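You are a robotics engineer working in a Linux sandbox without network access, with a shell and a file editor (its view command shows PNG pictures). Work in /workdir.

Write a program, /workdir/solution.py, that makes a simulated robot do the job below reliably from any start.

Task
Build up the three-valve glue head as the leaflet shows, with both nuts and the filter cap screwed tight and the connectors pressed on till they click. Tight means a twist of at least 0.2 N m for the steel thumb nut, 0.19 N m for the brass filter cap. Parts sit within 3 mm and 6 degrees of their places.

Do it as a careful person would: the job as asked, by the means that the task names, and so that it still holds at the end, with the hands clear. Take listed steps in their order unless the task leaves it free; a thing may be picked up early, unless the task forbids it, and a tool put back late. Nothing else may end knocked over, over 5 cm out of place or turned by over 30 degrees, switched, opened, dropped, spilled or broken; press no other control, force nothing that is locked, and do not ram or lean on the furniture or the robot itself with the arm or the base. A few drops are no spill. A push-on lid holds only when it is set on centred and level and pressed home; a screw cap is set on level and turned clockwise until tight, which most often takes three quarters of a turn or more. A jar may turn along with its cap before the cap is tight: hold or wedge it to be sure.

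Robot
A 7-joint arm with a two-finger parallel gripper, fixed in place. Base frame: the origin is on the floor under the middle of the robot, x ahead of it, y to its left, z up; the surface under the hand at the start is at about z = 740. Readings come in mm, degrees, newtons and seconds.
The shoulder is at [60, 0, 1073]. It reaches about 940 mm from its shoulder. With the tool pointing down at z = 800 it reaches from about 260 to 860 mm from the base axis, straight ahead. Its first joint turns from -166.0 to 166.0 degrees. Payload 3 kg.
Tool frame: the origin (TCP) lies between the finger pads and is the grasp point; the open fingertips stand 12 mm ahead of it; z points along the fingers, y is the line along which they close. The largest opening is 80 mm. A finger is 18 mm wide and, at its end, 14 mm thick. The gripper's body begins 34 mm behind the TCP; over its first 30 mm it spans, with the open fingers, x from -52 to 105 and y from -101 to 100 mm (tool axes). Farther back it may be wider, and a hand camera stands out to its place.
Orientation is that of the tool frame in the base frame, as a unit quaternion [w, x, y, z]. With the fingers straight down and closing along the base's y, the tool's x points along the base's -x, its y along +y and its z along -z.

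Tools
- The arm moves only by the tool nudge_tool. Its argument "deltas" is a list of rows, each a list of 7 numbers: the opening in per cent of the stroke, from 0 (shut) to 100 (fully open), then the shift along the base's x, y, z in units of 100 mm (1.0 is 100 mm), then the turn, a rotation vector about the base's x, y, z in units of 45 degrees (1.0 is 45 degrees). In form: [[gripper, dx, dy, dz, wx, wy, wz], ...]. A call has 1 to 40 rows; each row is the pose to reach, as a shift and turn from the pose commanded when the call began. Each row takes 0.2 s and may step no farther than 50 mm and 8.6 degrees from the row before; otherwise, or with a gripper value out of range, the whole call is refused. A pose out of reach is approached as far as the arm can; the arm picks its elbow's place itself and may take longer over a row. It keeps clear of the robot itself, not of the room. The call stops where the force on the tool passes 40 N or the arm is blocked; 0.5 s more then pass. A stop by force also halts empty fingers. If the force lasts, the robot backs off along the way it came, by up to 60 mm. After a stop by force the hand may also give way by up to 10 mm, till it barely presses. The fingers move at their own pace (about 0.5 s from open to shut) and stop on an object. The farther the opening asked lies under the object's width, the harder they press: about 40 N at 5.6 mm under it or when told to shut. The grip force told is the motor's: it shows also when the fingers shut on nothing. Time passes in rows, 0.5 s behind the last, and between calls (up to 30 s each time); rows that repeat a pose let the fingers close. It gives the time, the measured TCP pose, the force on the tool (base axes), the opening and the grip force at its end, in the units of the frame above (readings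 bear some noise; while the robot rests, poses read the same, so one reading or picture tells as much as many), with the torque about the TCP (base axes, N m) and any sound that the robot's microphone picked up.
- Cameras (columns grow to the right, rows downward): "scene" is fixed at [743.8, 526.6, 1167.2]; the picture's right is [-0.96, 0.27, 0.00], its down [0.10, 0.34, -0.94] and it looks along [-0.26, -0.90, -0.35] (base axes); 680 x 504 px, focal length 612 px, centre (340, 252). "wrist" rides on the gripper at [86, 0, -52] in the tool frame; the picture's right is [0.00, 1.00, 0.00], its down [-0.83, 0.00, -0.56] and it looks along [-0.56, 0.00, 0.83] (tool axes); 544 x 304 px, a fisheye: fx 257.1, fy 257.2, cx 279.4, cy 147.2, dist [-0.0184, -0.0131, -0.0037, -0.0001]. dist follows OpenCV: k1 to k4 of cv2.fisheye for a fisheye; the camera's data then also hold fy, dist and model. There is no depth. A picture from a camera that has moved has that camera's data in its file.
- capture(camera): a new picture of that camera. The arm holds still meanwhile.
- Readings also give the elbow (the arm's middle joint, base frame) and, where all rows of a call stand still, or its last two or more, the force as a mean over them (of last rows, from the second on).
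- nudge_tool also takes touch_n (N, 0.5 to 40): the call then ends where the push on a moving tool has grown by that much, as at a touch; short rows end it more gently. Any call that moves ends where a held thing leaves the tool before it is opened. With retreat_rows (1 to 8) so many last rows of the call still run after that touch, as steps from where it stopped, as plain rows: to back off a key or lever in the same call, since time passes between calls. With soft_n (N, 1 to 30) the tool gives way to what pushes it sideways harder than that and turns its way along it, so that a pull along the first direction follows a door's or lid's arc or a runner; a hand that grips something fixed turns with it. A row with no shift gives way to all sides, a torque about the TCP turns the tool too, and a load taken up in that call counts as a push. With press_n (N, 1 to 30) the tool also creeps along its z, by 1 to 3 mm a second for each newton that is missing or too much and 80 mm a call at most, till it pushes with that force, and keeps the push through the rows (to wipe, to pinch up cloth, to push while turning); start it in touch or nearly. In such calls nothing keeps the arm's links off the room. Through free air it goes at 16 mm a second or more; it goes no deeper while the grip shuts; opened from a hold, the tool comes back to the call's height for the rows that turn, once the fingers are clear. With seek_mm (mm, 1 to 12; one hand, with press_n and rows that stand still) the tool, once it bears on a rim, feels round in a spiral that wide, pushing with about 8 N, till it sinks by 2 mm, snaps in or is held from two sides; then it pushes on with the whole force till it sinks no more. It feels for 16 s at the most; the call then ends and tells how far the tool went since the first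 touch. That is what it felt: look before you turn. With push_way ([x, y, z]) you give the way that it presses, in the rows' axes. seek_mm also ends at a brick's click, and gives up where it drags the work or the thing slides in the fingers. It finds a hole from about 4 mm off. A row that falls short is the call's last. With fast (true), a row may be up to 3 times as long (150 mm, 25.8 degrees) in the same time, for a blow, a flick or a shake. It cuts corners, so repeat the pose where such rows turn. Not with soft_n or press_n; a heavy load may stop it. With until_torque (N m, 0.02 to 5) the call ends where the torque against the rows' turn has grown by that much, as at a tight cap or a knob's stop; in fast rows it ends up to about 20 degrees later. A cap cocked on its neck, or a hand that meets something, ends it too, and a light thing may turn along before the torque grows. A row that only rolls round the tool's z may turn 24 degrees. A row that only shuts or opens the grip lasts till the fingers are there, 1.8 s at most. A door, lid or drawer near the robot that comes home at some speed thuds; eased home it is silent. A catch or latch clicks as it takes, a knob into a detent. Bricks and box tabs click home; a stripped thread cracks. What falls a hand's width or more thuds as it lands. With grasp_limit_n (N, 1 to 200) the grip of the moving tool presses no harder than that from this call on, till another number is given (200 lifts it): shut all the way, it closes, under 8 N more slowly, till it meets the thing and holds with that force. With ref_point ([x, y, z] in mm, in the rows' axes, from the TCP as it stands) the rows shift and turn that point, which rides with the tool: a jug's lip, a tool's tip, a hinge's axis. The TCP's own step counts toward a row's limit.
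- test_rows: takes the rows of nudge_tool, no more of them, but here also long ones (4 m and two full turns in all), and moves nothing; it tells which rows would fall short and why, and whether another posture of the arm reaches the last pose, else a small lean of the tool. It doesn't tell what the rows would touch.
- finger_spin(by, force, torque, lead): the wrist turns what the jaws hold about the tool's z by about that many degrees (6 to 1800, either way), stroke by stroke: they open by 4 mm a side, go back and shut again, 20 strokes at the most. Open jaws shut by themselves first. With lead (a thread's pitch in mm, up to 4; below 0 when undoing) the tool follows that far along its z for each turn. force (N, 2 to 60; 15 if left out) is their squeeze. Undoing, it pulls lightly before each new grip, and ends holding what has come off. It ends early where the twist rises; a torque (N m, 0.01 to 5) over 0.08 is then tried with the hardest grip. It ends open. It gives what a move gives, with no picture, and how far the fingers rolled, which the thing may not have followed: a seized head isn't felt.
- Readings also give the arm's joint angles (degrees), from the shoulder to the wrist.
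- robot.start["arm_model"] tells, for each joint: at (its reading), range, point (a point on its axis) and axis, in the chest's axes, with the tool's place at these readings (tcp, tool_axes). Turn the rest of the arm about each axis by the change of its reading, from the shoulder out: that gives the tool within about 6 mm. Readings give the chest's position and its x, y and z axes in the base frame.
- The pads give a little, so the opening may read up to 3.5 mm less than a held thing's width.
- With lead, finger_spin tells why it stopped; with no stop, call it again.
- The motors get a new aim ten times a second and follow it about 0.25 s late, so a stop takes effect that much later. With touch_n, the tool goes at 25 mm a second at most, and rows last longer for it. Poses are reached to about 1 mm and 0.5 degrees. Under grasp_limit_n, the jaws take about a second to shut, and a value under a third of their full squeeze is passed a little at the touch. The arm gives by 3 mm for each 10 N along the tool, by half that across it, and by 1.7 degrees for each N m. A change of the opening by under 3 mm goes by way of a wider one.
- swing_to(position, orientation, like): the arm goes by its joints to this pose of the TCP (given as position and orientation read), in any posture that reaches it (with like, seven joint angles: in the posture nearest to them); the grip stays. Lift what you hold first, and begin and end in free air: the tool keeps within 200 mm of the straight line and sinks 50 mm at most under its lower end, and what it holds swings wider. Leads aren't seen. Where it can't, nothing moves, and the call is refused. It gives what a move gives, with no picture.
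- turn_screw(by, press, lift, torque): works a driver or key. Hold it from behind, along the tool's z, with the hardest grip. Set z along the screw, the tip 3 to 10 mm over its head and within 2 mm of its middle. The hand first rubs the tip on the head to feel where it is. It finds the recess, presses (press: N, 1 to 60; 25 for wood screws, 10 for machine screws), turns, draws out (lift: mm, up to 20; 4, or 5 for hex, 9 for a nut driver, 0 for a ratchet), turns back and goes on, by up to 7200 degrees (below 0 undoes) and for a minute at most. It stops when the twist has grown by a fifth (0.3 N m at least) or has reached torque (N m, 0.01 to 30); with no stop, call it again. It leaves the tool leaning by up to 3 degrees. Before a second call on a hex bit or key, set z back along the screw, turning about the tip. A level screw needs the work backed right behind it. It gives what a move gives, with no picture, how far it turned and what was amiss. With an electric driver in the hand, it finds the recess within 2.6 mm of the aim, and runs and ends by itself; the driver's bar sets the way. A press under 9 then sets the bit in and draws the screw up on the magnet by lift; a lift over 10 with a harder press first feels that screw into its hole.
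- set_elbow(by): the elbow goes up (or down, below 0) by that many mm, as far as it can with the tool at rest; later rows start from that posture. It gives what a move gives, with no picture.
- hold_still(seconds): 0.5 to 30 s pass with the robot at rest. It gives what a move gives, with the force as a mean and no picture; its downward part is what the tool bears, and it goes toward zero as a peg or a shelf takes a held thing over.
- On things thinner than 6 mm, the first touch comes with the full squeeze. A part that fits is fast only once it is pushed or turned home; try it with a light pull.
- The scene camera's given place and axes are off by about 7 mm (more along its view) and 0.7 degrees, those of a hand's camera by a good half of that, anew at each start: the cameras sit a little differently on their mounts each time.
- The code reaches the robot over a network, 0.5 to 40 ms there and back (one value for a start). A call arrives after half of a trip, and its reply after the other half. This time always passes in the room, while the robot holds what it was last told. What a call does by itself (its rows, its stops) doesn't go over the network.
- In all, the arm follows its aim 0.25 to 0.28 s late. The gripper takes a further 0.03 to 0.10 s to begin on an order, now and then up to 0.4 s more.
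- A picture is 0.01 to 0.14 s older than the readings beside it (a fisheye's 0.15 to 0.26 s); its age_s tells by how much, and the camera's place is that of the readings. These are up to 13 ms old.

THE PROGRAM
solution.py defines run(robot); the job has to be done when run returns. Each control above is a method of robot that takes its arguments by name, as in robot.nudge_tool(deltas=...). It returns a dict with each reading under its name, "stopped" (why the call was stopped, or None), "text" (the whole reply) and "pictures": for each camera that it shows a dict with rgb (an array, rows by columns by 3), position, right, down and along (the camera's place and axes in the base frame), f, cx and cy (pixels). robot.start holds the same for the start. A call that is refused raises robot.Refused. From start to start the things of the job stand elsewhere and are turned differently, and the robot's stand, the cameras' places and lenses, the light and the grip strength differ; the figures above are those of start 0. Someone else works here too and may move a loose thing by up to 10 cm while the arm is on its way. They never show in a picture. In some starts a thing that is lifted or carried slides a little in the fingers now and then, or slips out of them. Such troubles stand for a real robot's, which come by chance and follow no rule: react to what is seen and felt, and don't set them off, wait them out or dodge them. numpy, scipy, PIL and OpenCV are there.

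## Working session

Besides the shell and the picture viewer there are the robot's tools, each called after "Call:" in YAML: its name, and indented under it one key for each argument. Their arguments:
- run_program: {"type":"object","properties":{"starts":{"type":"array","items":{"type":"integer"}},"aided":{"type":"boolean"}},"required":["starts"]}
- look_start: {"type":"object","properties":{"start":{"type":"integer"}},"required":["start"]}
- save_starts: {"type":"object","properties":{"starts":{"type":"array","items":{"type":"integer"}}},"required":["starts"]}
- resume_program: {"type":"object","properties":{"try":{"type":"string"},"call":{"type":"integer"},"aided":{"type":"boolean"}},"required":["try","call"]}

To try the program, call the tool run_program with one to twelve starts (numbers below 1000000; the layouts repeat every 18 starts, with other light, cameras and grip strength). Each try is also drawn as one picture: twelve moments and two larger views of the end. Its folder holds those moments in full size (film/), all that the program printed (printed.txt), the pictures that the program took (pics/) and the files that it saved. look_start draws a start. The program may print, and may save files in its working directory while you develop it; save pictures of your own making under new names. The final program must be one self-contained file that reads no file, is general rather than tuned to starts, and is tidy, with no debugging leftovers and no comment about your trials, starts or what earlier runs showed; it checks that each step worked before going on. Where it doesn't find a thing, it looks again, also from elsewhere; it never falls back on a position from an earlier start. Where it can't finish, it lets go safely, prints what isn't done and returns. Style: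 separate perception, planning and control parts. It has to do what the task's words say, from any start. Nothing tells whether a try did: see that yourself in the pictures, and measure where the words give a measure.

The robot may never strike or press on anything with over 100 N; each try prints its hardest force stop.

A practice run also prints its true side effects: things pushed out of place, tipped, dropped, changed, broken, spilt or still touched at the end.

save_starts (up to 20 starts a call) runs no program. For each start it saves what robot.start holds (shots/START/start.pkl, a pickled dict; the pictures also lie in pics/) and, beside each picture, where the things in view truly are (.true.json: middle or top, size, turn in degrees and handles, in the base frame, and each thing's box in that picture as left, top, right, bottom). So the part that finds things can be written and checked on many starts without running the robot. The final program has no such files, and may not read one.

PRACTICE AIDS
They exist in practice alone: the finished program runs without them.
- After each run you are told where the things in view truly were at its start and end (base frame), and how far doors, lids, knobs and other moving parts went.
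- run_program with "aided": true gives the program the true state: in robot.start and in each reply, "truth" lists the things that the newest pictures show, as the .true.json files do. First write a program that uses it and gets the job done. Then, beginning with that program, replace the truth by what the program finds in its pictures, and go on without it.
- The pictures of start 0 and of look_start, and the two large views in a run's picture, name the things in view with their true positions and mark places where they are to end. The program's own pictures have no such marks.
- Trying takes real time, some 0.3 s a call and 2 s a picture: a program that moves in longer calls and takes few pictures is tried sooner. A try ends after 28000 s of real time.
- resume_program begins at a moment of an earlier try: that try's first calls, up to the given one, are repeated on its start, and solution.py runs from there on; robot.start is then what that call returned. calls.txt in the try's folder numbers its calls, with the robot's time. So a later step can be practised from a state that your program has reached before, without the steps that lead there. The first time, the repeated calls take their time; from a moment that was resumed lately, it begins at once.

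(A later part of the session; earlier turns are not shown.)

```bash
cd /workdir/dev; cat p3_view.py
```

```text
# ----------------------------------------------------------------------------------------------
# Perception: cameras and the fitting of shapes to edges
# ----------------------------------------------------------------------------------------------


def ramp(values, zero, one):
    return np.clip((values - zero) / (one - zero), 0, 1)


def colour_maps(image, valid):
    """For each material, how much each pixel looks like it (0 to 1), judged against the green table top."""
    logs = np.log(cv2.GaussianBlur(image, (0, 0), 0.6) + 12)
    tones = np.dstack([logs[..., 0] - logs[..., 1], logs[..., 2] - logs[..., 1], logs[..., 1]])
    lit = tones[valid & (image[..., 1] > 45)]
    counts, reds, blues = np.histogram2d(lit[:, 0], lit[:, 1], 70, [(-0.6, 0.1), (-0.5, 0.2)])
    greenish = np.add.outer(reds[1:], blues[1:]) < -0.16
    peak = np.unravel_index(np.argmax(ndimage.gaussian_filter(counts * greenish, 1.5)), counts.shape)
    ground = np.array([reds[peak[0]] + 0.005, blues[peak[1]] + 0.005])
    red, blue = np.moveaxis(tones[..., :2] - ground, 2, 0)
    plain = np.float32(valid & (np.abs(red - blue) < 0.1) & (np.abs(red + blue + 0.08) < 0.15))
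    usual = np.r_[ground, np.median(tones[plain > 0, 2]) if plain.any() else 4.8]

    def spread(values):
        return cv2.resize(cv2.GaussianBlur(values[::4, ::4], (0, 0), 5), image.shape[1::-1])

    local = (spread(tones * plain[..., None]) + 0.02 * usual) / (spread(plain)[..., None] + 0.02)
    red, blue, light = np.moveaxis((tones - local).astype(np.float32), 2, 0)
    maps = {'red': ramp(red, 0.45, 0.7) * ramp(red + blue, 0.3, 0.55),
            'blue': ramp(blue - red, 0.2, 0.45) * ramp(blue, 0.12, 0.3) * ramp(light + blue, -1.2, -0.9)}
    maps['brass'] = ramp(red - blue, 0.15, 0.35) * ramp(light + red, -1.2, -0.8) * (1 - maps['red'])
    pale = np.maximum(ramp(red + blue, 0.04, 0.16), ramp(np.abs(light + 0.1), 0.45, 0.8))
    maps['grey'] = pale * (1 - np.max(list(maps.values()), 0))
    maps['thing'] = np.max(list(maps.values()), 0)
    maps['white'] = maps['thing'] * ramp(light, -0.1, 0.15)
    maps['steel'] = np.maximum(maps['grey'], ramp(light, -0.2, -0.45) * (1 - maps['thing']))
    maps['dark'] = ramp(light, -0.55, -0.95)
    maps['table'] = (1 - maps['thing']) * ramp(red + blue, 0.1, 0.05)
    return maps


class Mount:
    """How the hand camera really sits, as a correction of the place that is told for it."""
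    DOUBT = (3, 3, 3, 0.5, 0.5, 0.5, 0.003)

    def __init__(self):
        self.correction = np.eye(4)
        self.zoom = 1.0


class View:
    """A picture with its camera and, for the hand camera, the state of the hand."""
    FIELD = np.radians(58)
    WOBBLE = (0.15, 0.15, 0.15, 0.04, 0.04, 0.04)

    def __init__(self, picture, mount=None, tool=None, width=80.0):
        left, _, right = np.linalg.svd(np.array([picture[k] for k in ('right', 'down', 'along')], float).T)
        self.told = shift(*picture['position'])
        self.told[:3, :3] = left @ right
        self.mount = mount or Mount()
        self.wobble = np.eye(4)
        self.focal = np.array([picture['f'], picture.get('fy', picture['f'])], float)
        self.centre = np.array([picture['cx'], picture['cy']], float)
        self.dist = np.array(picture['dist']) if picture.get('model') == 'fisheye' else None
        self.image = np.asarray(picture['rgb'])[..., :3].astype(np.float32)
        self.tool = tool
        self.fingers = [] if tool is None else [Body('hand', tool, hand_shape(width))]
        self.covers = {}

    def grid(self):
        height, width = self.image.shape[:2]
        return np.dstack(np.meshgrid(np.arange(width), np.arange(height)))

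    def gain(self):
        """What makes up for the fainter edges in the shade."""
        return np.clip(110 / (cv2.GaussianBlur(self.image.max(2), (0, 0), 6) + 10), 1, 2.5)

    def maps(self):
        return colour_maps(self.image, self.free(()) > 0)

    def free(self, bodies):
        """1 where the picture shows neither the hand nor any of the bodies, else 0."""
        coarse = self.grid[::2, ::2]
        covered, far = ~self.frames(coarse, 0), None
        for body in (*self.fingers, *bodies):
            key = body.kind, body.pose.tobytes()
            if key not in self.covers:
                far = self.eye + 3000 * self.rays(coarse).reshape(-1, 3) if far is None else far
                self.covers[key] = body.hides(self.eye, far, 1.5).reshape(covered.shape)
            covered = covered | self.covers[key]
        return cv2.resize(np.float32(~covered), self.image.shape[1::-1], interpolation=cv2.INTER_NEAREST)

    def scale(self, point):
        """Pixels to a mm at the point."""
        return self.focal[0] / np.linalg.norm(point - self.eye)

    @property
    def pose(self):
        return self.told @ self.mount.correction @ self.wobble

    @property
    def eye(self):
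        return self.pose[:3, 3]

    def bend(self, angle):
        k, square = self.dist, angle * angle
        return 1 + square * (k[0] + square * (k[1] + square * (k[2] + square * k[3])))

    def pixels(self, local):
        side = np.hypot(local[..., 0], local[..., 1]) + 1e-9
        if self.dist is None:
            scale = 1 / np.maximum(local[..., 2], 1e-3)
        else:
            angle = np.minimum(np.arctan2(side, local[..., 2]), 1.3)
            scale = angle * self.bend(angle) / side
        return local[..., :2] * scale[..., None] * self.focal * self.mount.zoom + self.centre

    def project(self, points):
        return self.pixels(apply(inverse(self.pose), points))

    def rays(self, pixels):
        flat = (np.asarray(pixels, float) - self.centre) / self.focal / self.mount.zoom
        side = np.linalg.norm(flat, axis=-1, keepdims=True) + 1e-9
        angle = np.arctan(side) if self.dist is None else np.minimum(side, 1.15)
        if self.dist is not None:
            for _ in range(6):
                angle = np.minimum(side, 1.15) / self.bend(angle)
        return np.concatenate([flat / side * np.sin(angle), np.cos(angle)], -1) @ self.pose[:3, :3].T

    def on_level(self, pixels, z):
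        rays = self.rays(pixels)
        return self.eye + rays * ((z - self.eye[2]) / np.minimum(rays[..., 2:], -1e-3))

    def frames(self, pixels, border=3):
        height, width = self.image.shape[:2]
        inside = ((pixels >= border) & (pixels <= (width - 1 - border, height - 1 - border))).all(-1)
        if self.dist is not None:
            inside &= np.linalg.norm((pixels - self.centre) / self.focal, axis=-1) < self.FIELD - border / self.focal[0]
        return inside

    def sees(self, points, others=()):
        seen = self.frames(self.project(points))
        for body in (*self.fingers, *others):
            index = np.flatnonzero(seen)
            if len(index):
                seen[index] = ~body.hides(self.eye, points[index])
        return seen


def sample(image, pixels, how=cv2.INTER_LINEAR, border=cv2.BORDER_REPLICATE):
    pixels = np.asarray(pixels, np.float32)
    grid = pixels if pixels.ndim == 3 else pixels[None]
    values = cv2.remap(image, grid[..., 0], grid[..., 1], how, borderMode=border)
    return values if pixels.ndim == 3 else values[0]


def match_edges(view, body, others, span):
    """Seeks the picture's edge across each visible outline point of the body, up to span pixels off.

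    Gives the points, the edge normals in the picture, the offsets found and their weights.
    """
    eye = view.eye
    local, tangents = body.shape.outline(apply(inverse(body.pose), eye))
    points = apply(body.pose, local)
    seen = view.sees(points, [body] + [o for o in others if o is not body])
    if not seen.any():
        return np.zeros((0, 3)), np.zeros((0, 2)), np.zeros(0), np.zeros(0)
    points, tangents = points[seen], tangents[seen] @ body.pose[:3, :3].T
    pixels = view.project(points)
    along = unit(view.project(points + 0.1 * tangents) - pixels)
    across = np.stack([along[:, 1], -along[:, 0]], 1)
    steps = np.arange(-span - 1, span + 1.01, 0.25)
    line = pixels[:, None] + steps[:, None] * across[:, None]
    profile = sum(sample(view.image, line + k * along[:, None], cv2.INTER_CUBIC) for k in (-1, 0, 1)) / 3
    slope = np.linalg.norm(profile[:, 4:] - profile[:, :-4], axis=2) * sample(view.gain, pixels)[:, None]
    steps = steps[3:-3]
    before, here, after = slope[:, :-2], slope[:, 1:-1], slope[:, 2:]
    merit = np.sqrt(np.minimum(here, 90)) * np.exp(-(steps / span) ** 2) * ((here >= before) & (here >= after))
    pick = np.arange(len(points)), merit.argmax(1)
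    curve = np.minimum(before[pick] - 2 * here[pick] + after[pick], -1e-6)
    offsets = steps[pick[1]] + 0.125 * np.clip((before[pick] - after[pick]) / curve, -1, 1)
    weights = np.clip((here[pick] - 5) / 20, 0, 1) * (merit[pick] > 0)
    return points, across, offsets, weights


def edge_rates(view, frame, points, across):
    """How far the edges move in the picture as the points follow a twist of the frame."""
    pixels = view.project(points)
    pull = np.stack([((view.project(points + 0.02 * axis) - pixels) * across).sum(1) / 0.02
                     for axis in frame[:3, :3].T], 1)
    return np.c_[pull, np.cross(apply(inverse(frame), points), pull) * np.pi / 180]


def trust(offsets, weights, span):
    return weights / (1 + (offsets / np.maximum(0.45, 0.3 * span)) ** 2) ** 2 / 0.5 ** 2


def agreement(offsets, weights):
    return float(np.mean(weights * np.exp(-(offsets / 0.9) ** 2)))


def fit(body, views, doubt, others=(), off=3.0, frame=None):
    """Moves the body, which may be some mm off, till its outline lies on the edges of the views.

    doubt: how unsure its pose is, as six standard deviations in the frame (level and at its middle if left out).
    Gives the share of the outline that found an edge.
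    """
    first = shift(*body.middle) if frame is None else frame
    frame, local = first, inverse(first) @ body.pose
    stiffness = np.diag(1 / np.maximum(doubt, 1e-3) ** 2)
    for narrowing in (1, 0.65, 0.4, 0):
        blocks = []
        for view in views:
            span = round(float(np.clip(narrowing * off * view.scale(body.middle), 1.5 + narrowing, 14)) * 4) / 4
            points, across, offsets, weights = match_edges(view, body, others, span)
            if len(points):
                blocks.append((edge_rates(view, frame, points, across), offsets, weights, np.full(len(points), span)))
        if sum(len(block[1]) for block in blocks) < 8:
            return 0.0
        rates, offsets, weights, spans = (np.concatenate(part) for part in zip(*blocks))
        drift, step = twist_of(inverse(first) @ frame), np.zeros(6)
        for width in (2 * spans, spans, spans):
            weighed = rates.T * trust(offsets - rates @ step, weights, width)
            step = np.linalg.solve(weighed @ rates + stiffness, weighed @ offsets - stiffness @ drift)
        frame = nudged(frame, step)
        body.pose = frame @ local
    return agreement(offsets - rates @ step, weights)


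def calibrate(views, bodies, doubts, spans=(4, 3, 2, 1.5, 1.5)):
    """Fits the camera's mount together with the bodies and the small pose errors of each view."""
    mount = views[0].mount
    sigma = np.r_[Mount.DOUBT, np.ravel(doubts), np.tile(View.WOBBLE, len(views))]
    stiffness = np.diag(1 / np.maximum(sigma, 1e-4) ** 2)
    firsts = [b.pose for b in bodies]
    for span in spans:
        blocks = []
        for (v, view), (b, body) in itertools.product(enumerate(views), enumerate(bodies)):
            points, across, offsets, weights = match_edges(view, body, bodies, span)
            if len(points):
                rates = np.zeros((len(points), len(sigma)))
                at = 7 + 6 * (len(bodies) + v)
                rates[:, :6] = rates[:, at:at + 6] = -edge_rates(view, view.pose, points, across)
                rates[:, 6] = ((view.project(points) - view.centre) * across).sum(1)
                rates[:, 7 + 6 * b:13 + 6 * b] = edge_rates(view, body.pose, points, across)
                blocks.append((rates, offsets, weights))
        rates, offsets, weights = (np.concatenate(part) for part in zip(*blocks))
        drift = np.concatenate([twist_of(mount.correction), [mount.zoom - 1]]
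                               + [twist_of(inverse(f) @ b.pose) for f, b in zip(firsts, bodies)]
                               + [twist_of(view.wobble) for view in views])
        step = np.zeros(len(sigma))
        for width in (2 * span, span, span):
            weighed = rates.T * trust(offsets - rates @ step, weights, width) / 4
            step = np.linalg.solve(weighed @ rates + stiffness, weighed @ offsets - stiffness @ drift)
        mount.correction, mount.zoom = nudged(mount.correction, step[:6]), mount.zoom + step[6]
        twists = step[7:].reshape(-1, 6)
        for body, twist in zip(bodies, twists):
            body.pose = nudged(body.pose, twist)
        for view, twist in zip(views, twists[len(bodies):]):
            view.wobble = nudged(view.wobble, twist)
    return agreement(offsets - rates @ step, weights)
```

```bash
cd /workdir/dev; cat p3b_find.py p4_bench.py
```

```text
# ----------------------------------------------------------------------------------------------
# Perception: silhouettes and the search for things
# ----------------------------------------------------------------------------------------------


class Window:
    """A small, straight picture cut out of a view, centred on a point and scaled in mm at that point."""
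    BAND = cv2.getStructuringElement(cv2.MORPH_ELLIPSE, (7, 7))

    def __init__(self, view, centre, half, pitch):
        self.eye, self.pitch = view.eye, pitch
        self.range = np.linalg.norm(centre - self.eye)
        along = (centre - self.eye) / self.range
        right = unit(np.cross(along, view.pose[:3, 1]))
        self.axes = np.array([right, np.cross(along, right), along])
        steps = np.arange(-half, half + 1) * pitch
        self.pixels = view.project(centre + np.dstack(np.meshgrid(steps, steps)) @ self.axes[:2])

    def place(self, points):
        """Where points show, in pixels from the window's middle."""
        local = (points - self.eye) @ self.axes.T
        return local[..., :2] * (self.range / self.pitch / np.maximum(local[..., 2:], 0.2 * self.range))

    def stencil(self, body, half):
        """Weights for the body's silhouette and for a narrow band round it, each summing to 1."""
        mask = np.zeros((2 * half + 1, 2 * half + 1), np.uint8)
        spots = ((self.place(apply(body.pose, body.shape.corners)) + half) * 16).astype(np.int32)
        for part in body.shape.spans:
            cv2.fillConvexPoly(mask, cv2.convexHull(spots[part]), 1, cv2.LINE_4, 4)
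        band = cv2.dilate(mask, self.BAND) - mask
        return [layer * np.float32(1 / max(1, cv2.countNonZero(layer))) for layer in (mask, band)]


class Evidence:
    """What some views show of one kind of thing, leaving out what the bodies already known explain."""

    def __init__(self, kind, views, known):
        self.kind, self.shape, self.views, self.known = kind, SHAPES[kind], views, known
        self.pitch = float(np.clip(self.shape.radius / 18, 1, 6))
        self.reach = float(np.clip(0.4 * self.shape.radius, 12, 50))
        self.layers = []
        inner, outer = COLOURS[kind]
        for view in views:
            free = view.free(known)
            self.layers.append(cv2.merge([view.maps[inner] * free, -view.maps[outer] * free, free]))

    def hints(self, frame, half_x, half_y, height, allowed):
        """Spots in a rectangle round the frame's origin where the views agree on a patch of the thing's colour."""
        breadth = self.shape.sizes[1]
        pitch = breadth / 6
        xs, ys = np.arange(-half_x, half_x, pitch), np.arange(-half_y, half_y, pitch)
        points = apply(frame, lattice(xs, ys, [0])).reshape(len(xs), len(ys), 3) * (1, 1, 0) + height * Z
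        votes = sum(sample(layers, view.project(points), border=cv2.BORDER_CONSTANT)
                    for view, layers in zip(self.views, self.layers))
        near, far = (cv2.GaussianBlur(votes, (0, 0), spread) for spread in (1.5, 6))
        hope = near[..., 0] / (near[..., 2] + 0.3) - 1.6 * far[..., 0] / (far[..., 2] + 0.3)
        hopeful = (hope > 0.12) & allowed(points)
        points, hope, spots = points[hopeful], hope[hopeful], []
        while len(hope) and len(spots) < 40:
            spots.append(points[hope.argmax()])
            apart = np.linalg.norm(points - spots[-1], axis=1) > 1.3 * self.reach
            points, hope = points[apart], hope[apart]
        return spots

    def scores(self, centre, turns, offsets):
        """How well the silhouettes match (1 at best), for each turn and each offset of the middle from centre."""
        half = int(1.15 * self.shape.radius / self.pitch) + 4
        spare = int(1.3 * np.linalg.norm(offsets, axis=-1).max() / self.pitch) + 1
        cuts = []
        for view, layers in zip(self.views, self.layers):
            if view.frames(view.project(centre), -0.5 * self.shape.radius * view.scale(centre)):
                window = Window(view, centre, half + spare, self.pitch)
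                cut = sample(layers, window.pixels, border=cv2.BORDER_CONSTANT)
                cuts.append((cut[..., 2].mean() ** 2 / window.range, window, cut))
        cuts = sorted(cuts, key=lambda entry: -entry[0])[:4]
        bodies = [Body(self.kind, shift(*centre) @ t @ shift(*-self.shape.middle)) for t in turns]
        total, weight = np.zeros((2, len(turns), *offsets.shape[:2]))
        for _, window, cut in cuts:
            spots = window.place(centre + offsets) + spare
            votes, free = np.ascontiguousarray(cut[..., :2]), np.ascontiguousarray(cut[..., 2])
            for k, body in enumerate(bodies):
                inside, band = window.stencil(body, half)
                total[k] += sample(cv2.matchTemplate(votes, cv2.merge([inside, band]), cv2.TM_CCORR), spots)
                weight[k] += sample(cv2.matchTemplate(free, inside, cv2.TM_CCORR), spots)
        return total / np.maximum(weight, 0.8 + 0.4 * (len(cuts) > 1))

    def likeness(self, body):
        return float(self.scores(body.middle, [shift(*-body.place) @ body.pose], np.zeros((1, 1, 3)))[0, 0, 0])

    def marked(self, body):
        """Whether the body's mark is where its pose has it: 1 if so, 0 if not, a half where it is hidden."""
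        colour, spots = MARKS[self.kind]
        spots, votes = apply(body.pose, spots), [0.5] * 4
        for view in self.views:
            votes += list(sample(view.maps[colour], view.project(spots))[view.sees(spots, [body, *self.known])])
        return float(np.mean(votes))

    def merit(self, body, share):
        """How sure it is that the body is there, given the share of its outline that lies on edges.

        Silhouettes only count against the table.
        """
        raised = body.points[:, 2].min() > TABLE + 3.5
        merit = share * (0.65 if raised else self.likeness(body) + 0.3)
        return merit * (0.6 + 0.5 * self.marked(body)) if self.kind in MARKS else merit

    def matches(self, spots, rests, level=TABLE):
        """For each spot and rest, the body on the level nearby whose silhouettes match best, with its score."""
        steps = np.linspace(-self.reach, self.reach, 2 * int(self.reach / self.pitch) + 1)
        offsets = lattice(steps, steps, [0]).reshape(len(steps), len(steps), 3)
        found = []
        for spot, rest in itertools.product(spots, rests):
            turns = [turn(Z, yaw) @ rest.turn for yaw in rest.yaws]
            centre = np.array([spot[0], spot[1], level + rest.height])
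            for _ in range(2):
                scores = self.scores(centre, turns, offsets)
                k, i, j = np.unravel_index(scores.argmax(), scores.shape)
                centre = centre + offsets[i, j]
                if scores[k, i, j] < 0.35 or np.abs(offsets[i, j]).max() < self.reach - 0.1:
                    break
            if scores[k, i, j] > 0.25:
                pose = shift(*centre) @ turns[k] @ shift(*-self.shape.middle)
                found.append((scores[k, i, j], Body(self.kind, pose)))
        return sorted(found, key=lambda entry: -entry[0])

# ----------------------------------------------------------------------------------------------
# Perception: what stands where on the bench
# ----------------------------------------------------------------------------------------------

# Which of the six numbers of a twist are free for a thing on a level, and for one between the pads (tool frame).
ON_LEVEL = np.array([1, 1, 0, 0, 0, 1.0])
BETWEEN_PADS = np.array([1, 0, 1, 0, 1, 0.0])


def bench_bearing(view):
    """The direction in which the view shows the table top within the arm's reach, or None."""
    points = lattice(range(-700, 701, 20), range(-700, 701, 20), [TABLE])
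    points = points[np.abs(np.hypot(points[:, 0], points[:, 1]) - 500) < 200]
    pixels = view.project(points)
    green = sample(view.maps['table'], pixels) * view.frames(pixels)
    return bearing(green @ points) if green.sum() > 100 else None


def find_manifold(views):
    """Seeks the manifold's bright top, then slides the whole shape along it, either way round, to fit the edges."""
    evidence = Evidence('deck', views, [])
    spots = evidence.hints(np.eye(4), 900, 900, TABLE + DECK, lambda p: abs(np.hypot(p[..., 0], p[..., 1]) - 580) < 280)
    best, found = 0.2, None
    for score, deck in evidence.matches(spots, [Rest('deck')], TABLE + DECK)[:4]:
        fit(deck, views, 10 * ON_LEVEL, off=10)
        middle = deck.shape.middle[0]
        for slide, flip in itertools.product(range(-40, 41, 10), (0, 180)):
            body = Body('manifold', deck.pose @ shift(middle + slide) @ turn(Z, flip) @ shift(-middle, 0, -DECK))
            merit = fit(body, views, 10 * ON_LEVEL, off=8) ** 2 * (score + 0.3)
            if merit > best:
                best, found = merit, body
    return found


def align_camera(close, wide, manifold):
    """Learns how the camera sits, and the manifold's exact place, from close views all round it and wider ones.

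    Gives the share of the manifold's outline that then lies on edges in the close views.
    """
    usable = []
    for view in close:
        trials = [Body('manifold', shift(*offset) @ manifold.pose) for offset in lattice(*[range(-18, 19, 9)] * 2, [0])]
        shares = [fit(body, [view], (8, 8, 4, 0.5, 0.5, 1.5), off=6) for body in trials]
        best = trials[int(np.argmax(shares))]
        if fit(best, [view], (8, 8, 4, 0.5, 0.5, 1.5)) > 0.45:
            view.wobble = inverse(view.pose) @ manifold.pose @ inverse(best.pose) @ view.pose
            usable.append(view)
    if len(usable) < 3:
        return 0.0
    calibrate(usable, [manifold], [15 * ON_LEVEL], spans=(2, 4, 3, 2))
    calibrate(usable + wide, [manifold], [15 * ON_LEVEL], spans=(3, 2, 1.5))
    return fit(manifold, usable, 0 * ON_LEVEL, off=0)


def match_leaflet(views, manifold, poses, margin):
    """The leaflet at that pose at which its lower border best has paper on the inside and table on the outside.

    Also gives the share of the border for which a view shows so.
    """
    def shows(colour, grow):
        half = LEAFLET_HALF_WIDTH + grow
        border = np.vstack([lattice(np.linspace(-half, half, 15), [0], [-grow]),
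                            lattice((-half, half), [0], (20, 45, 70))])
        points = apply(LEAFLET_LEAN, border) @ poses[:, :3, :3].transpose(0, 2, 1) + poses[:, None, :3, 3]
        return np.array([sample(view.maps[colour] * view.free([manifold]), view.project(points),
                                border=cv2.BORDER_CONSTANT) for view in views])

    votes = shows('thing', -margin) * shows('table', margin)
    best = (votes.max(0) + votes.mean(0)).mean(1).argmax()
    return Body('leaflet', poses[best]), votes[:, best].max(0).mean()


def find_leaflet(views, manifold):
    places = np.array([manifold.pose @ shift(*place) for place in lattice(range(-300, 351, 8), range(100, 451, 6))])
    leaflet, share = max((match_leaflet(views, manifold, places @ turn(Z, yaw), 7) for yaw in range(-24, 25, 2)),
                         key=lambda match: match[1])
    return leaflet if share > 0.5 and fit(leaflet, views, 10 * ON_LEVEL, [manifold], off=8) > 0.3 else None


def refine_leaflet(views, manifold, leaflet):
    moves = lattice(range(-20, 21, 2), range(-20, 21, 2), np.arange(-3, 3.1, 0.5))
    return match_leaflet(views, manifold, np.array([leaflet.pose @ shift(x, y) @ turn(Z, yaw) for x, y, yaw in moves]), 3)[0]


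def map_ground(views, frame, known):
    """Heights over the table, on a 5 mm grid in the frame, of the walls and of whatever else no known body explains.

    A room is convex, so there is no wall between the robot and the table top that was seen.
    Also gives where on that grid a part may lie.
    """
    pitch = 5
    size = np.array(Room.SIZE) // pitch
    cells = lattice(range(size[0]), range(size[1]), [0]) * pitch + (*Room.LOW + pitch / 2, 0)
    layers = [np.dstack([view.maps['table'], view.maps['thing']]) * view.free(known)[..., None] for view in views]

    def votes(height):
        points = apply(frame, cells + height * Z).reshape(*size, 3)
        return sum(sample(layer, view.project(points), border=cv2.BORDER_CONSTANT) > 0.6
                   for view, layer in zip(views, layers))

    def hull(spots):
        return cv2.fillConvexPoly(np.zeros(size, np.uint8), cv2.convexHull(np.int32(spots[:, ::-1])), 1) > 0

    green, other = np.moveaxis(votes(0), 2, 0)
    labels = ndimage.label(ndimage.binary_opening(green > 2 * other, iterations=3))[0]
    top = np.argwhere(labels == 1 + np.bincount(labels.ravel(), minlength=2)[1:].argmax())
    stand = (apply(inverse(frame), SHOULDER + 200 * spokes(12))[:, :2] - Room.LOW) / pitch
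    clutter = (other > 0) & hull(top)
    bulky = ndimage.binary_dilation(ndimage.binary_opening(clutter & (green == 0), iterations=7), iterations=5)
    ground = np.zeros(size)
    for seen, assumed, breadth in ((0, 30, 2), (30, 60, 2), (60, 120, 5), (120, 280, 7)):
        clutter = ndimage.binary_opening(clutter & (votes(seen)[..., 0] == 0), iterations=breadth)
        ground[clutter] = assumed
    ground[~hull(np.vstack([top, stand]))] = 1000
    return ground, ndimage.binary_erosion(hull(top), iterations=2) & ~bulky


def look_alikes(body):
    """The body, and poses of it that a rough match of silhouettes does not tell from its own."""
    moves = [np.eye(4)]
    if body.kind in ('bar', 'rack'):
        moves += [shift(x) for x in (-20, -10, 10, 20)]
    elif body.kind in PERIODS and tilt_of(body.pose) % 170 < 20:
        moves += [turn(Z, yaw) for yaw in (90, 180, 270)]
    return [Body(body.kind, body.pose @ move) for move in moves]


def refit(body, views, others, starts, doubt, frame=None):
    """The best fit of the body from several first poses, and the share of its outline that found an edge."""
    trials = [Body(body.kind, start) for start in starts]
    shares = [fit(trial, views, doubt, others, off=3, frame=frame) for trial in trials]
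    best = int(np.argmax(np.array(shares) - 0.05 * (np.arange(len(shares)) > 0)))
    return trials[best], shares[best]


def slide_in_hand(body, view, others):
    """How a held body has slid between the pads, as a move in the tool's frame; None if it has stayed put."""
    def trial(move, doubt):
        frame = view.tool @ move
        moved = Body(body.kind, frame @ inverse(view.tool) @ body.pose)
        share = fit(moved, [view], doubt, others, frame=frame)
        slide = twist_of(inverse(view.tool) @ moved.pose @ inverse(body.pose) @ view.tool) * BETWEEN_PADS
        return share - 0.003 * abs(slide[4]) - 0.01 * np.linalg.norm(slide[:3]), slide

    still = trial(np.eye(4), (0.5, 0.7, 0.5, 0.1, 0.5, 0.5))[0]
    best, slide = max((trial(shift(x, 0, z) @ turn(Y, pitch), (1.5, 0.7, 1.5, 0.1, 3, 0.5))
                       for x, z, pitch in lattice((-5, 0, 5), (-4, 0, 4, 8), range(-24, 25, 8))), key=lambda t: t[0])
    return nudged(np.eye(4), slide) if best > max(0.35, still + 0.1) else None


class Bench:
    """What is known of the things on the bench.

    fitted: the bodies on their seats, by kind and number of the seat.
    suspects: for each kind, places where a picture hinted at one without showing it for sure.
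    phantoms: bodies that were seen where the fingers then found nothing.
    """
    SEARCH_ORDER = ('bar', 'cap', 'tube', 'seal', 'rack', 'coil', 'connector', 'nut', 'filter', 'plunger')
    CONVINCING, CONFIRMING, SUSPICIOUS = 0.45, 0.27, 0.2

    def __init__(self, manifold, leaflet, views):
        self.manifold, self.leaflet = manifold, leaflet
        self.loose, self.fitted, self.suspects, self.phantoms = [], {}, {}, []
        self.chart(views)

    @property
    def bodies(self):
        return [self.manifold, self.leaflet, *self.loose, *self.fitted.values()]

    def besides(self, body):
        return [other for other in self.bodies if other is not body]

    def chart(self, views):
        self.ground, self.top = map_ground(views, self.manifold.pose, self.bodies)

    def room(self, without=None):
        return Room(self.manifold.pose, self.ground, self.besides(without))

    def seat(self, kind, index):
        if kind == 'connector':
            return self.fitted['coil', index].pose @ SOCKET
        return self.manifold.pose @ PARTS[kind].seats[index]

    def on_table(self, points):
        cells = (apply(inverse(self.manifold.pose), points)[..., :2] - Room.LOW) // 5
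        cells = np.clip(cells.astype(int), 0, np.subtract(self.top.shape, 1))
        return self.top[cells[..., 0], cells[..., 1]]

    def of_kind(self, kind):
        return [b for b in self.loose if b.kind == kind]

    def missing(self, kind):
        count = len(PARTS[kind].seats) if kind in PARTS else 1
        return count - sum(b.kind == kind for b in self.bodies)

    def is_clear(self, body):
        """Whether the body's core lies outside all that is known."""
        core = (body.points + 2 * body.middle) / 3
        return all(other.shape.clearance(apply(inverse(other.pose), core)).min() > 0
                   for other in self.bodies + self.phantoms)

    def confirm(self, body, views):
        """Takes the exact place of a loose body from the views. False if they don't show it there."""
        others = self.besides(body)
        evidence, trials = Evidence(body.kind, views, others), look_alikes(body)
        merits = [evidence.merit(trial, fit(trial, views, (2, 2, 0, 0, 0, 4), others)) for trial in trials]
        best = int(np.argmax(np.array(merits) - 0.05 * (np.arange(len(trials)) > 0)))
        if merits[best] > self.CONFIRMING:
            body.pose = trials[best].pose
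        return merits[best] > self.CONFIRMING

    def review(self, views):
        """Forgets the loose things that the views have in plain sight and do not show where they were."""
        for body in list(self.loose):
            clear = [view for view in views if view.scale(body.middle) > 0.7
                     and view.sees(body.points[body.points[:, 2] >= body.middle[2]], self.besides(body)).mean() > 0.9]
            if clear and not self.confirm(body, clear):
                self.loose.remove(body)

    def candidates(self, kind, views, area, spins, level):
        """Bodies of the kind that the views show in the area, each with its merit, the best first."""
        evidence = Evidence(kind, views, self.bodies)
        rests = [Rest(kind, spin) for spin in spins]
        spots = evidence.hints(*area, level + np.mean([rest.height for rest in rests]), self.on_table)
        tried, found = [], []
        for _, match in evidence.matches(spots, rests, level):
            same = any(np.linalg.norm(match.middle - b.middle) < 5 and abs(match.pose[2] - b.pose[2]).max() < 0.1
                       for b in tried)
            if not same and len(tried) < 3 * len(rests) + 3 * self.missing(kind):
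                tried.append(match)
                for body in look_alikes(match):
                    if fit(body, views, (5, 5, 0, 0, 0, 10), self.bodies, off=4) > 0.3:
                        merit = evidence.merit(body, fit(body, views, 3 * ON_LEVEL, self.bodies))
                        found.append((merit - 0.05 * (tilt_of(body.pose) > 135), body))
        return sorted(found, key=lambda entry: -entry[0])

    def search(self, views, area, tumbled=False):
        """Adds the missing things that the views show in the area (a frame and two half widths)."""
        for kind in self.SEARCH_ORDER:
            if kind == 'plunger':
                self.stock_rack(views)
            spins = [np.eye(4)] * (kind != 'plunger') + (PARTS[kind].lies if tumbled and kind in PARTS else [])
            if self.missing(kind) and spins:
                for merit, body in self.candidates(kind, views, area, spins, TABLE):
                    if merit > self.SUSPICIOUS and self.missing(kind) and self.is_clear(body):
                        if merit > self.CONVINCING:
                            self.loose.append(body)
                        else:
                            self.suspects.setdefault(kind, []).append(body.middle)

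    def stock_rack(self, views):
        for rack, slot in itertools.product(self.of_kind('rack'), RACK_SLOTS):
            body = Body('plunger', rack.pose @ slot)
            if self.missing('plunger') and all(distance(b.pose, body.pose) > 10 for b in self.of_kind('plunger')):
                if fit(body, views, ON_LEVEL, self.bodies, off=2) > 0.5:
                    self.loose.append(body)

    def on_seat(self, kind, index, views):
        """The part as the views show it on or just over its seat, or None."""
        seat = self.seat(kind, index)
        body, share = refit(Body(kind, seat), views, self.bodies, [shift(z=up) @ seat for up in (0, 4, 8, 12)],
                            (0.5, 0.5, 3, 1.5, 1.5, 4), seat)
        return body if share > self.CONVINCING and body.place[2] > seat[2, 3] - 3 else None

    def sits_right(self, body, index):
        error = twist_of(inverse(self.seat(body.kind, index)) @ body.pose)
        twisted = body.kind in PERIODS and abs(error[5]) > 2.5
        return not twisted and np.linalg.norm(error[:3]) < 2.2 and np.linalg.norm(error[3:5]) < 4.5

    def enter(self, body, index):
        """Counts the body as fitted. A coil keeps the turn that it was seen to have, for its connector's sake."""
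        seat = self.seat(body.kind, index)
        twist = twist_of(inverse(seat) @ body.pose)[5] if body.kind == 'coil' else 0
        self.fitted[body.kind, index] = Body(body.kind, seat @ turn(Z, twist))

    def locate_coil(self, index, view, held):
        coil = self.fitted['coil', index]
        seen, share = refit(coil, [view], [*self.besides(coil), held], [coil.pose], (0.5, 0.5, 0.2, 0.2, 0.2, 2), coil.pose)
        if share > 0.4:
            coil.pose = seen.pose
```

```bash
cd /workdir/dev; cat p5_plan.py p5b_grasp.py
```

```text
# ----------------------------------------------------------------------------------------------
# Planning: reach, room, routes and grasps
# ----------------------------------------------------------------------------------------------

SHOULDER = np.array([60.0, 0.0, 1073.0])
UPPER_ARM, FOREARM, WRIST_BACK, WRIST_ASIDE = 326.6, 392.8, 207.0, 88.0
DOWN = np.diag([-1.0, 1.0, -1.0, 1.0])
ROLL_RANGE = (-207.0, 117.0)
BITE, SNUG = 6.0, 8.0

# The arm's outer links as balls: how far each lies along the forearm and along the sixth joint's axis from the wrist.
BALL_RADIUS = 53.0
FOREARM_BALLS = np.array([(0, -3), (0, 40), (0, 80), (60, 0), (60, 65), (120, 0), (120, 50), (180, 15), (240, 0)])


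def stance_of(pose):
    """A tool pose as six numbers: its place, its lean from straight down and its roll, as the last joint counts it."""
    along = pose[:3, 2]
    lean = unit([along[1], -along[0], 0]) * angle_between(along, -Z)
    roll = bearing(pose[:3, 3] - SHOULDER) - yaw_of(turn(lean, -1) @ pose @ DOWN)
    return np.r_[pose[:3, 3], lean[:2], wrap(roll + 45) - 45]


def pose_of(stance):
    yaw = bearing(stance[:3] - SHOULDER) - stance[5]
    return shift(*stance[:3]) @ turn([*stance[3:5], 0], 1) @ turn(Z, yaw) @ DOWN


class Posture:
    """The arm at a tool pose with its elbow up; or, given the last joint's reading, as it really stands.

    stretch: the distance from shoulder to wrist. bend: how much more steeply than the forearm the tool points down.
    """

    def __init__(self, pose, last_joint=None):
        along = pose[:3, 2]
        flange = pose[:3, 3] - WRIST_BACK * along
        ahead = unit(np.cross(along, np.cross(flange - SHOULDER, along)))
        for _ in range(3):
            line = flange - WRIST_ASIDE * ahead - SHOULDER
            stretch, out = np.linalg.norm(line), unit(line * (1, 1, 0))
            dip = np.arccos(np.clip((stretch ** 2 + FOREARM ** 2 - UPPER_ARM ** 2) / (2 * stretch * FOREARM), -1, 1))
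            slope, pitch = bearing([line @ out, line[2]]) - np.degrees(dip) - 12, bearing([along @ out, along[2]])
            angle = np.radians(max(slope, pitch + 15))
            forearm = np.cos(angle) * out + np.sin(angle) * Z
            ahead = unit(forearm - (forearm @ along) * along)
        if last_joint is not None:
            ahead = -(pose @ turn(Z, -last_joint))[:3, 0]
        wrist = flange - WRIST_ASIDE * ahead
        self.stretch, self.bend = np.linalg.norm(wrist - SHOULDER), slope - pitch
        self.balls = np.vstack([wrist + FOREARM_BALLS @ [-forearm, np.cross(ahead, along)],
                                flange + np.outer((0, 40, 80), along)])


def strain(pose):
    """How awkward a tool pose is for the arm: 0 at ease, infinite out of reach."""
    posture, roll = Posture(pose), stance_of(pose)[5]
    stretch, bend, twist = posture.stretch, posture.bend, abs(roll + 45)
    if not (200 < stretch < UPPER_ARM + FOREARM - 1.5 and bend > -15 and ROLL_RANGE[0] < roll < ROLL_RANGE[1]):
        return np.inf
    excess = np.maximum(0, [260 - stretch, stretch - 690, stretch - 706, 15 - bend, twist - 115, twist - 142])
    return float(excess @ (0.5, 0.5, 2, 0.5, 0.25, 1.5))


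class Room:
    """The heights of all that stands on and round the bench, as a map in the manifold's frame with 1 mm cells."""
    LOW, SIZE = np.array([-800, -700]), (1600, 1300)
    MARGINS = {6: 0.0, 4: 4.0, 2: 16.0, 1: 30.0, 0: 45.0}
    TRAVEL_MARGIN, TALLEST_LOOSE = 10, 50.0
    ARM_MARGIN, LEAST_ARM_MARGIN = 35.0, 7.0
    BLOCKS = lattice(range(-22, 23), range(-22, 23)).astype(int)

    def __init__(self, frame, ground, bodies):
        self.frame, self.back = frame, inverse(frame)
        self.heights = cv2.resize(np.float32(ground), self.SIZE[::-1], interpolation=cv2.INTER_NEAREST)
        self.layers = {}
        for body in bodies:
            for solid in body.shape.solids:
                self.stamp(solid, self.back @ body.pose)

    def stamp(self, solid, pose):
        corners = apply(pose, solid.corners)
        spots = corners[:, :2] - self.LOW
        low = np.clip(np.floor(spots.min(0)).astype(int), 0, np.subtract(self.SIZE, 1))
        high = np.clip(np.ceil(spots.max(0)).astype(int) + 1, low + 1, self.SIZE)
        inside = np.zeros(high - low, np.uint8)
        cv2.fillConvexPoly(inside, cv2.convexHull(np.int32((spots - low)[:, ::-1] * 16)), 1, cv2.LINE_8, 4)
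        x, y = np.ogrid[low[0]:high[0], low[1]:high[1]]
        roof = np.full(inside.shape, corners[:, 2].max())
        for plane in solid.planes:
            normal = pose[:3, :3] @ plane[:3]
            if normal[2] > 0.3:
                offset = plane[3] + normal @ (pose[:3, 3] - (*self.LOW, 0))
                roof = np.minimum(roof, (offset - normal[0] * x - normal[1] * y) / normal[2])
        patch = self.heights[low[0]:high[0], low[1]:high[1]]
        np.maximum(patch, roof * inside, out=patch)

    def grown(self, margin):
        if margin not in self.layers:
            disc = cv2.getStructuringElement(cv2.MORPH_ELLIPSE, (2 * margin + 1,) * 2)
            self.layers[margin] = cv2.dilate(self.heights, disc)
        return self.layers[margin]

    def cloud(self, pose, points):
        """The map cells and the heights of points that ride with the tool."""
        local = apply(self.back @ pose, points)
        cells = np.clip((local[:, :2] - self.LOW + 0.5).astype(int), 0, np.subtract(self.SIZE, 1))
        return tuple(cells.T), local[:, 2]

    def coarse(self):
        return self.heights.reshape(self.SIZE[0] // 4, 4, -1, 4).max((1, 3))

    def under(self, balls):
        """For each of the arm's balls and each 4 mm block round it: the level distance and the height over it."""
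        local = apply(self.back, balls)
        blocks = ((local[:, None, :2] - self.LOW) // 4).astype(int) + self.BLOCKS
        tops = self.coarse[tuple(np.moveaxis(np.clip(blocks, 0, np.subtract(self.coarse.shape, 1)), 2, 0))]
        return 4 * np.hypot(*self.BLOCKS.T), local[:, 2:] - tops

    def arm_gap(self, balls):
        aside, over = self.under(balls)
        return np.hypot(aside, np.maximum(over, 0)).min() - BALL_RADIUS

    def cramp(self, pose, points):
        """A cost that grows as the way straight down to the pose gets narrow; infinite where it is blocked."""
        cells, heights = self.cloud(pose, points)
        cost = np.inf
        for margin in sorted(self.MARGINS):
            if (self.grown(margin)[cells] > heights).any():
                break
            cost = self.MARGINS[margin]
        gap = self.arm_gap(Posture(pose).balls) if cost < np.inf else 0
        return cost + 2 * max(0.0, self.ARM_MARGIN - gap) if gap > self.LEAST_ARM_MARGIN + 2 else np.inf

    def safe_height(self, pose, points):
        """The least height of the tool at which it can travel there, also over a part that was moved unseen."""
        cells, heights = self.cloud(pose, points)
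        hand = (np.maximum(self.grown(self.TRAVEL_MARGIN)[cells], self.TALLEST_LOOSE) - heights).max()
        aside, over = self.under(Posture(pose).balls)
        dome = (BALL_RADIUS + self.ARM_MARGIN) ** 2 - aside ** 2
        return pose[2, 3] + max(hand + self.TRAVEL_MARGIN, (np.sqrt(dome[dome > 0]) - over[:, dome > 0]).max())

    def ease(self, top, spots):
        """For spots on the table top (a mask with 5 mm cells): the room round them, and how handy they are."""
        room = 5 * cv2.distanceTransform(np.uint8((self.heights[::5, ::5] < 2) & top), cv2.DIST_L2, 5)
        room = room[tuple(np.array(self.cloud(np.eye(4), spots)[0]) // 5)]
        reach = np.hypot(*(spots - SHOULDER)[:, :2].T)
        return room, np.minimum(room, 140) - 0.5 * np.maximum(0, np.abs(reach - 520) - 90)

    def clearings(self, top, near):
        """A few spots on the table top with much room round them and at an easy reach."""
        spots = apply(self.frame, np.pad(np.argwhere(top) * 5 + self.LOW, ((0, 0), (0, 1))))
        room, merit = self.ease(top, spots)
        merit = np.where(room > 40, merit - 0.04 * np.linalg.norm(spots - near, axis=1), -np.inf)
        chosen = []
        while len(chosen) < 4 and merit.max(initial=-np.inf) > -np.inf:
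            chosen.append(spots[merit.argmax()])
            merit[np.linalg.norm(spots - chosen[-1], axis=1) < 70] = -np.inf
        return chosen


def route(start, goal, room, points):
    """Legs from start to goal: straight up, across no higher than need be, straight down. None if there is no way."""
    a, b = stance_of(start), stance_of(goal)
    length = np.hypot(*(b - a)[:2]) + 2 * (abs(b[5] - a[5]) + 2 * np.hypot(*(b - a)[3:5]))
    if length < 6:
        return [[start, goal]]
    along = np.linspace(0, length, int(length / 10) + 2)
    for pull in (0, 80, 160, 260):
        stances = a + np.outer(along / length, b - a)
        inward = unit((SHOULDER - stances[:, :3]) * (1, 1, 0))
        stances[:, :3] += inward * pull * np.sin(np.pi * along / length)[:, None]
        needs = np.array([room.safe_height(pose_of(s), points) for s in stances])
        slope = 0.7 * np.maximum(0, np.abs(along - along[:, None]) - 25)
        stances[:, 2] = np.maximum(stances[:, 2], (needs - slope).max(1))
        across = [pose_of(s) for s in stances]
        if stances[:, 2].max() < TABLE + 520 and all(np.isfinite(strain(p)) for p in across[2:-2]):
            return [[start, across[0]], across, [across[-1], goal]]
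    return None


def outlook(camera, target, span, roll, pitch):
    """The tool pose from which the hand camera sees the target from so far off, clear of the fingers.

    camera: its pose in the tool frame. pitch: how far the hand tips to make it look more steeply down.
    """
    pose = turn(Z, bearing(target - SHOULDER) - roll) @ turn(Y, pitch) @ DOWN
    return shift(*target - apply(pose @ camera, span * unit([0, -0.08, 1]))) @ pose


def fanned(kind):
    """The turns about its z that leave a part the same."""
    return [turn(Z, yaw) for yaw in range(0, 360, PERIODS.get(kind, 5))]


@functools.lru_cache(None)
def holds_of(kind):
    """Each way to hold a kind of part, as the tool's pose in its frame and the grip; from above first."""
    holds = []
    for lean, grip in itertools.product(sorted(range(-180, 180, 5), key=abs), PARTS[kind].grips):
        hold = grip.frame @ turn(Y, lean) @ DOWN @ shift(z=-BITE)
        if SHAPES[kind].clearance(apply(hold, hand_points(round(grip.width + SNUG)))).min() > 0:
            holds.append((hold, grip))
    return holds


def slant(pose):
    """The cost of a tool pose that leans, or whose fingers do not close along a level line."""
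    lean, skew = angle_between(pose[:3, 2], -Z), abs(angle_between(pose[:3, 1], Z) - 90)
    return 0.6 * lean + 3 * skew if lean < 56 and skew < 16 else np.inf


def nearest_rest(kind, pose):
    """The rest into which a part settles from the pose, as its tilt, and how far it has to tip for that."""
    def tip(spin):
        return angle_between(spin[2, :3], pose[2, :3]) if kind in PERIODS else abs(tilt_of(spin) - tilt_of(pose))

    spin = min([np.eye(4)] * (kind != 'plunger') + PARTS[kind].lies, key=tip)
    return tilt_of(spin), tip(spin)


class Grasp:
    """A pose of the tool at a part, with the opening of the fingers there and its cost."""

    def __init__(self, pose=None, opening=0, cost=np.inf):
        self.pose, self.opening, self.cost = pose, opening, cost


class Transfer:
    """One carry of a body: its grip, the tool's pose in its frame, and the grasps where it is taken and left."""

    def __init__(self, body=None, grip=None, hold=None, take=Grasp(), leave=Grasp()):
        self.body, self.grip, self.hold, self.take, self.leave = body, grip, hold, take, leave
        self.cost = take.cost + leave.cost


def skew_of(kind, grip, hold):
    """By how much the pads are out of square with the part's sides."""
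    closing = hold[:3, 1]
    square = grip.frame[:3, 1] if kind in PERIODS else closing * (1, 1, 0)
    return 90 - abs(90 - angle_between(square, closing))


def fingertips(pose, width):
    """The height of the lowest corner of either finger's end, taken so far apart."""
    corners = apply(pose, lattice((-9, 9), (-1, 1), [12]) * (1, width / 2, 1))
    return corners[:, 2].reshape(2, 2).min(0)


class Planner:
    """Plans how a loose body gets to its seat. barred: tool poses that have proved to be out of reach."""
    DETOUR, SHUT = 200.0, 2

    def __init__(self, bench, body, seat, barred):
        self.bench, self.body, self.seat, self.barred = bench, body, seat, barred
        self.kind, self.part = body.kind, PARTS[body.kind]
        self.room = bench.room(without=body)

    def plan(self):
        """A transfer straight to the seat, or else one that leaves the part lying better, gripped squarely if may be."""
        yaws = (0, 10, -10, 20, -20) if self.kind in PERIODS else (0,)
        best = self.direct()
        for cants in ((0,), (5, -5, 10, -10, 15, -15)):
            best = best if best.body else self.by_way_of_table(lattice(yaws, cants))
        return best

    def allows(self, pose):
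        return not any(distance(pose, bar) < 30 and np.linalg.norm(gap(pose, bar)[1]) < 9 for bar in self.barred)

    def choose(self, options, width, plays, roll=-45.0, pull=0.03):
        """The best grasp among poses with their costs. plays: how much wider than the part the fingers may open."""
        best = Grasp()
        options = [(cost + slant(pose), pose) for cost, pose in options]
        options = [(cost + strain(pose) + pull * abs(stance_of(pose)[5] - roll), pose)
                   for cost, pose in options if cost < np.inf]
        for cost, pose in sorted(options, key=lambda option: option[0]):
            if cost >= best.cost:
                break
            if self.allows(pose):
                for rank, play in enumerate(plays):
                    opening = round(width + play)
                    total = cost + 8 * rank + self.room.cramp(pose, hand_points(opening))
                    best = min(best, Grasp(pose, opening, total), key=lambda grasp: grasp.cost)
        return best

    def taking(self, hold, grip, skews=((0, 0),)):
        """The best grasp with the hold where the part is, and the hold that it gives with the fingertips off the ground.

        skews: by how much the hand may come askew to the part, turned about the upright and canted to one finger's side.
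        """
        best, floor = Grasp(), self.body.points[:, 2].min() + 1
        poses = [pose for pose in (self.body.pose @ spin @ hold for spin in fanned(self.kind)) if pose[2, 2] < -0.5]
        for yaw, cant in skews:
            plays = (SNUG + 0.7 * abs(yaw) + 0.3 * abs(cant),) if yaw or cant else (2 * SNUG, SNUG)
            options = []
            for pose in poses if 4 * abs(yaw) + 3 * abs(cant) < best.cost else ():
                pivot = shift(*apply(pose, BITE * Z))
                pose = pivot @ turn(Z, yaw) @ turn(np.cross(pose[:3, 1], Z), cant) @ inverse(pivot) @ pose
                lift = max(0.0, floor - fingertips(pose, grip.width + plays[0] + 2 * FINGER).min())
                if fingertips(pose, grip.width).max() + lift < pivot[2, 3] - 1.5:
                    options.append((grip.cost + 2 * lift + 4 * abs(yaw), shift(z=lift) @ pose))
            best = min(best, self.choose(options, grip.width, plays), key=lambda grasp: grasp.cost)
        return best, None if best.pose is None else inverse(self.body.pose) @ best.pose

    def seating(self, hold, grip, roll):
        """The best grasp with which the part, so held, is put on its seat."""
        pressed = self.part.thread or self.kind == 'connector'
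        if skew_of(self.kind, grip, hold) > 4 or pressed and angle_between(hold[:3, 2], -Z) > 2.5:
            return Grasp()
        options = [(0.0, self.seat @ spin @ hold) for spin in fanned(self.kind)]
        return self.choose(options, grip.width, (SNUG, SNUG - 3), *((-160.0, 0.15) if self.part.thread else (roll,)))

    def direct(self):
        best = Transfer()
        for hold, grip in holds_of(self.kind):
            if slant(hold) + grip.cost < best.cost:
                take, held = self.taking(hold, grip)
                if take.cost + slant(hold) < best.cost:
                    leave = self.seating(held, grip, stance_of(take.pose)[5])
                    best = min(best, Transfer(self.body, grip, held, take, leave), key=lambda t: t.cost)
        return best

    def lowerings(self, hold, grip):
        """Tool poses over the origin from which the part, so held, settles on a level, with their costs."""
        found = []
        for lean in range(-55, 56, 5):
            tool = turn(Y, lean) @ DOWN
            tilt, tip = nearest_rest(self.kind, tool @ inverse(hold))
            height = -apply(tool @ inverse(hold), self.body.shape.corners)[:, 2].min()
            fall = max(0.0, 1.5 - height - apply(tool, hand_points(round(grip.width)))[:, 2].min())
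            if fall < 9:
                cost = self.DETOUR + 150 * round(tilt / 90) + 3 * (tip + fall) + 200 * (tip > 21)
                found.append((cost, shift(z=height + fall) @ tool))
        return sorted(found, key=lambda option: option[0] + slant(option[1]))

    def laying(self, hold, grip):
        """The best grasp with which the part, so held, is set down where there is room, as upright as may be."""
        best = Grasp()
        for cost, tool in self.lowerings(hold, grip):
            if cost + slant(tool) < best.cost:
                poses = [shift(*spot) @ turn(Z, yaw) @ tool for spot in self.clearings for yaw in range(0, 360, 15)]
                leave = self.choose([(cost + self.prospect(pose @ inverse(hold)), pose) for pose in poses],
                                    grip.width, (2 * SNUG + skew_of(self.kind, grip, hold) / 3,))
                best = min(best, leave, key=lambda grasp: grasp.cost)
        return best

    def by_way_of_table(self, skews):
        options, best = [], Transfer()
        for hold, grip in holds_of(self.kind):
            take, held = self.taking(hold, grip, skews)
            for cost, tool in self.lowerings(held, grip)[:1] if take.cost < np.inf else ():
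                options.append((take.cost + cost + slant(tool), grip, held, take))
        for least, grip, held, take in sorted(options, key=lambda option: option[0]):
            if least < best.cost:
                best = min(best, Transfer(self.body, grip, held, take, self.laying(held, grip)), key=lambda t: t.cost)
        return best

    def shoving(self):
        """For a part that cannot be gripped where it lies: where the shut fingers begin a push, and its shift.

        The push takes it to where it can be gripped, or failing that to where there is more room.
        """
        body, among, fallback = self.body, self.bench.room(), None
        moves = np.array([turn(Z, yaw_of(body.pose) + heading)[:3, 0] * length
                          for length, heading in lattice((0, 40, 80, 120), range(0, 360, 30))])[11:]
        gains = self.room.ease(self.bench.top, body.middle + moves)[1]
        gains = gains - gains[0] - 0.2 * np.linalg.norm(moves, axis=1)
        for k in 1 + np.argsort(-gains[1:]):
            path = np.vstack([body.points + share * moves[k] for share in np.linspace(0.2, 1, 9)])
            if self.room.grown(1)[self.room.cloud(np.eye(4), path)[0]].max() < 1:
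                there = copy.copy(self)
                there.body = Body(self.kind, shift(*moves[k]) @ body.pose)
                free = any(there.taking(hold, grip)[0].cost < 150 for hold, grip in holds_of(self.kind))
                start = self.pusher(among, moves[k]) if free or gains[k] > 5 and not fallback else Grasp()
                if start.cost < np.inf:
                    fallback = start, moves[k]
                    if free:
                        break
        return fallback

    def pusher(self, among, move):
        """The best pose from which the shut fingers meet the part near its foot and push it along the move."""
        best, points = Grasp(), hand_points(self.SHUT)
        frame = shift(*self.body.middle[:2], TABLE) @ turn(Z, bearing(move))
        part = apply(inverse(frame), self.body.points)
        behind = part[np.abs(part[:, 1]) < 15, 0].min() - 7
        for lean, cant, yaw in lattice(sorted(range(-54, 55, 6), key=abs), (0, 15, -15), range(0, 360, 30)):
            tool = turn(Z, yaw) @ turn(Y, lean) @ turn(X, cant) @ DOWN
            hand = apply(tool, points)
            up = 4.5 - hand[:, 2].min()
            low = hand[hand[:, 2] + up < part[:, 2].max()]
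            leading = low[low[:, 0] > low[:, 0].max() - 1.5]
            start = frame @ shift(behind - leading[:, 0].max(), -leading[:, 1].mean(), up) @ tool
            cost = slant(start) + max(strain(start), strain(shift(*move) @ start)) + among.cramp(start, points)
            if leading[:, 2].min() + up < 12 and cost < best.cost and self.allows(start):
                cost += max(self.room.cramp(shift(*share * move) @ start, points) for share in np.linspace(0.1, 1, 7))
                best = min(best, Grasp(start, self.SHUT, cost), key=lambda grasp: grasp.cost)
        return best

    def clearings(self):
        return self.room.clearings(self.bench.top, self.body.place)

    def upright_holds(self):
        return [(hold, grip) for hold, grip in holds_of(self.kind)
                if slant(hold) < 1 and self.seating(hold, grip, -45.0).cost < np.inf]

    def prospect(self, pose):
        """How awkward it will be to take the part again from the pose."""
        if tilt_of(pose) > 45:
            tipping = shift(*pose[:3, 3]) @ turn(Z, bearing(pose[:3, 2])) @ turn(Y, 45) @ DOWN
            return min(100.0, strain(tipping))
        if self.kind not in PERIODS:
            return 0.0
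        return min([100.0] + [grip.cost + strain(pose @ spin @ hold)
                              for hold, grip in self.upright_holds for spin in fanned(self.kind)])


def free_sweep(room, pose, points):
    """The longest span of rolls through which the upright hand turns at the pose without touching anything."""
    rolls = np.arange(-170.0, 81.0, 5.0)
    stance = stance_of(pose)[:5]
    labels, count = ndimage.label([room.cramp(pose_of(np.r_[stance, roll]), points) <= Room.MARGINS[4] for roll in rolls])
    if not count:
        return 0.0, 0.0
    span = rolls[labels == 1 + np.bincount(labels)[1:].argmax()]
    return span[0], span[-1]
```

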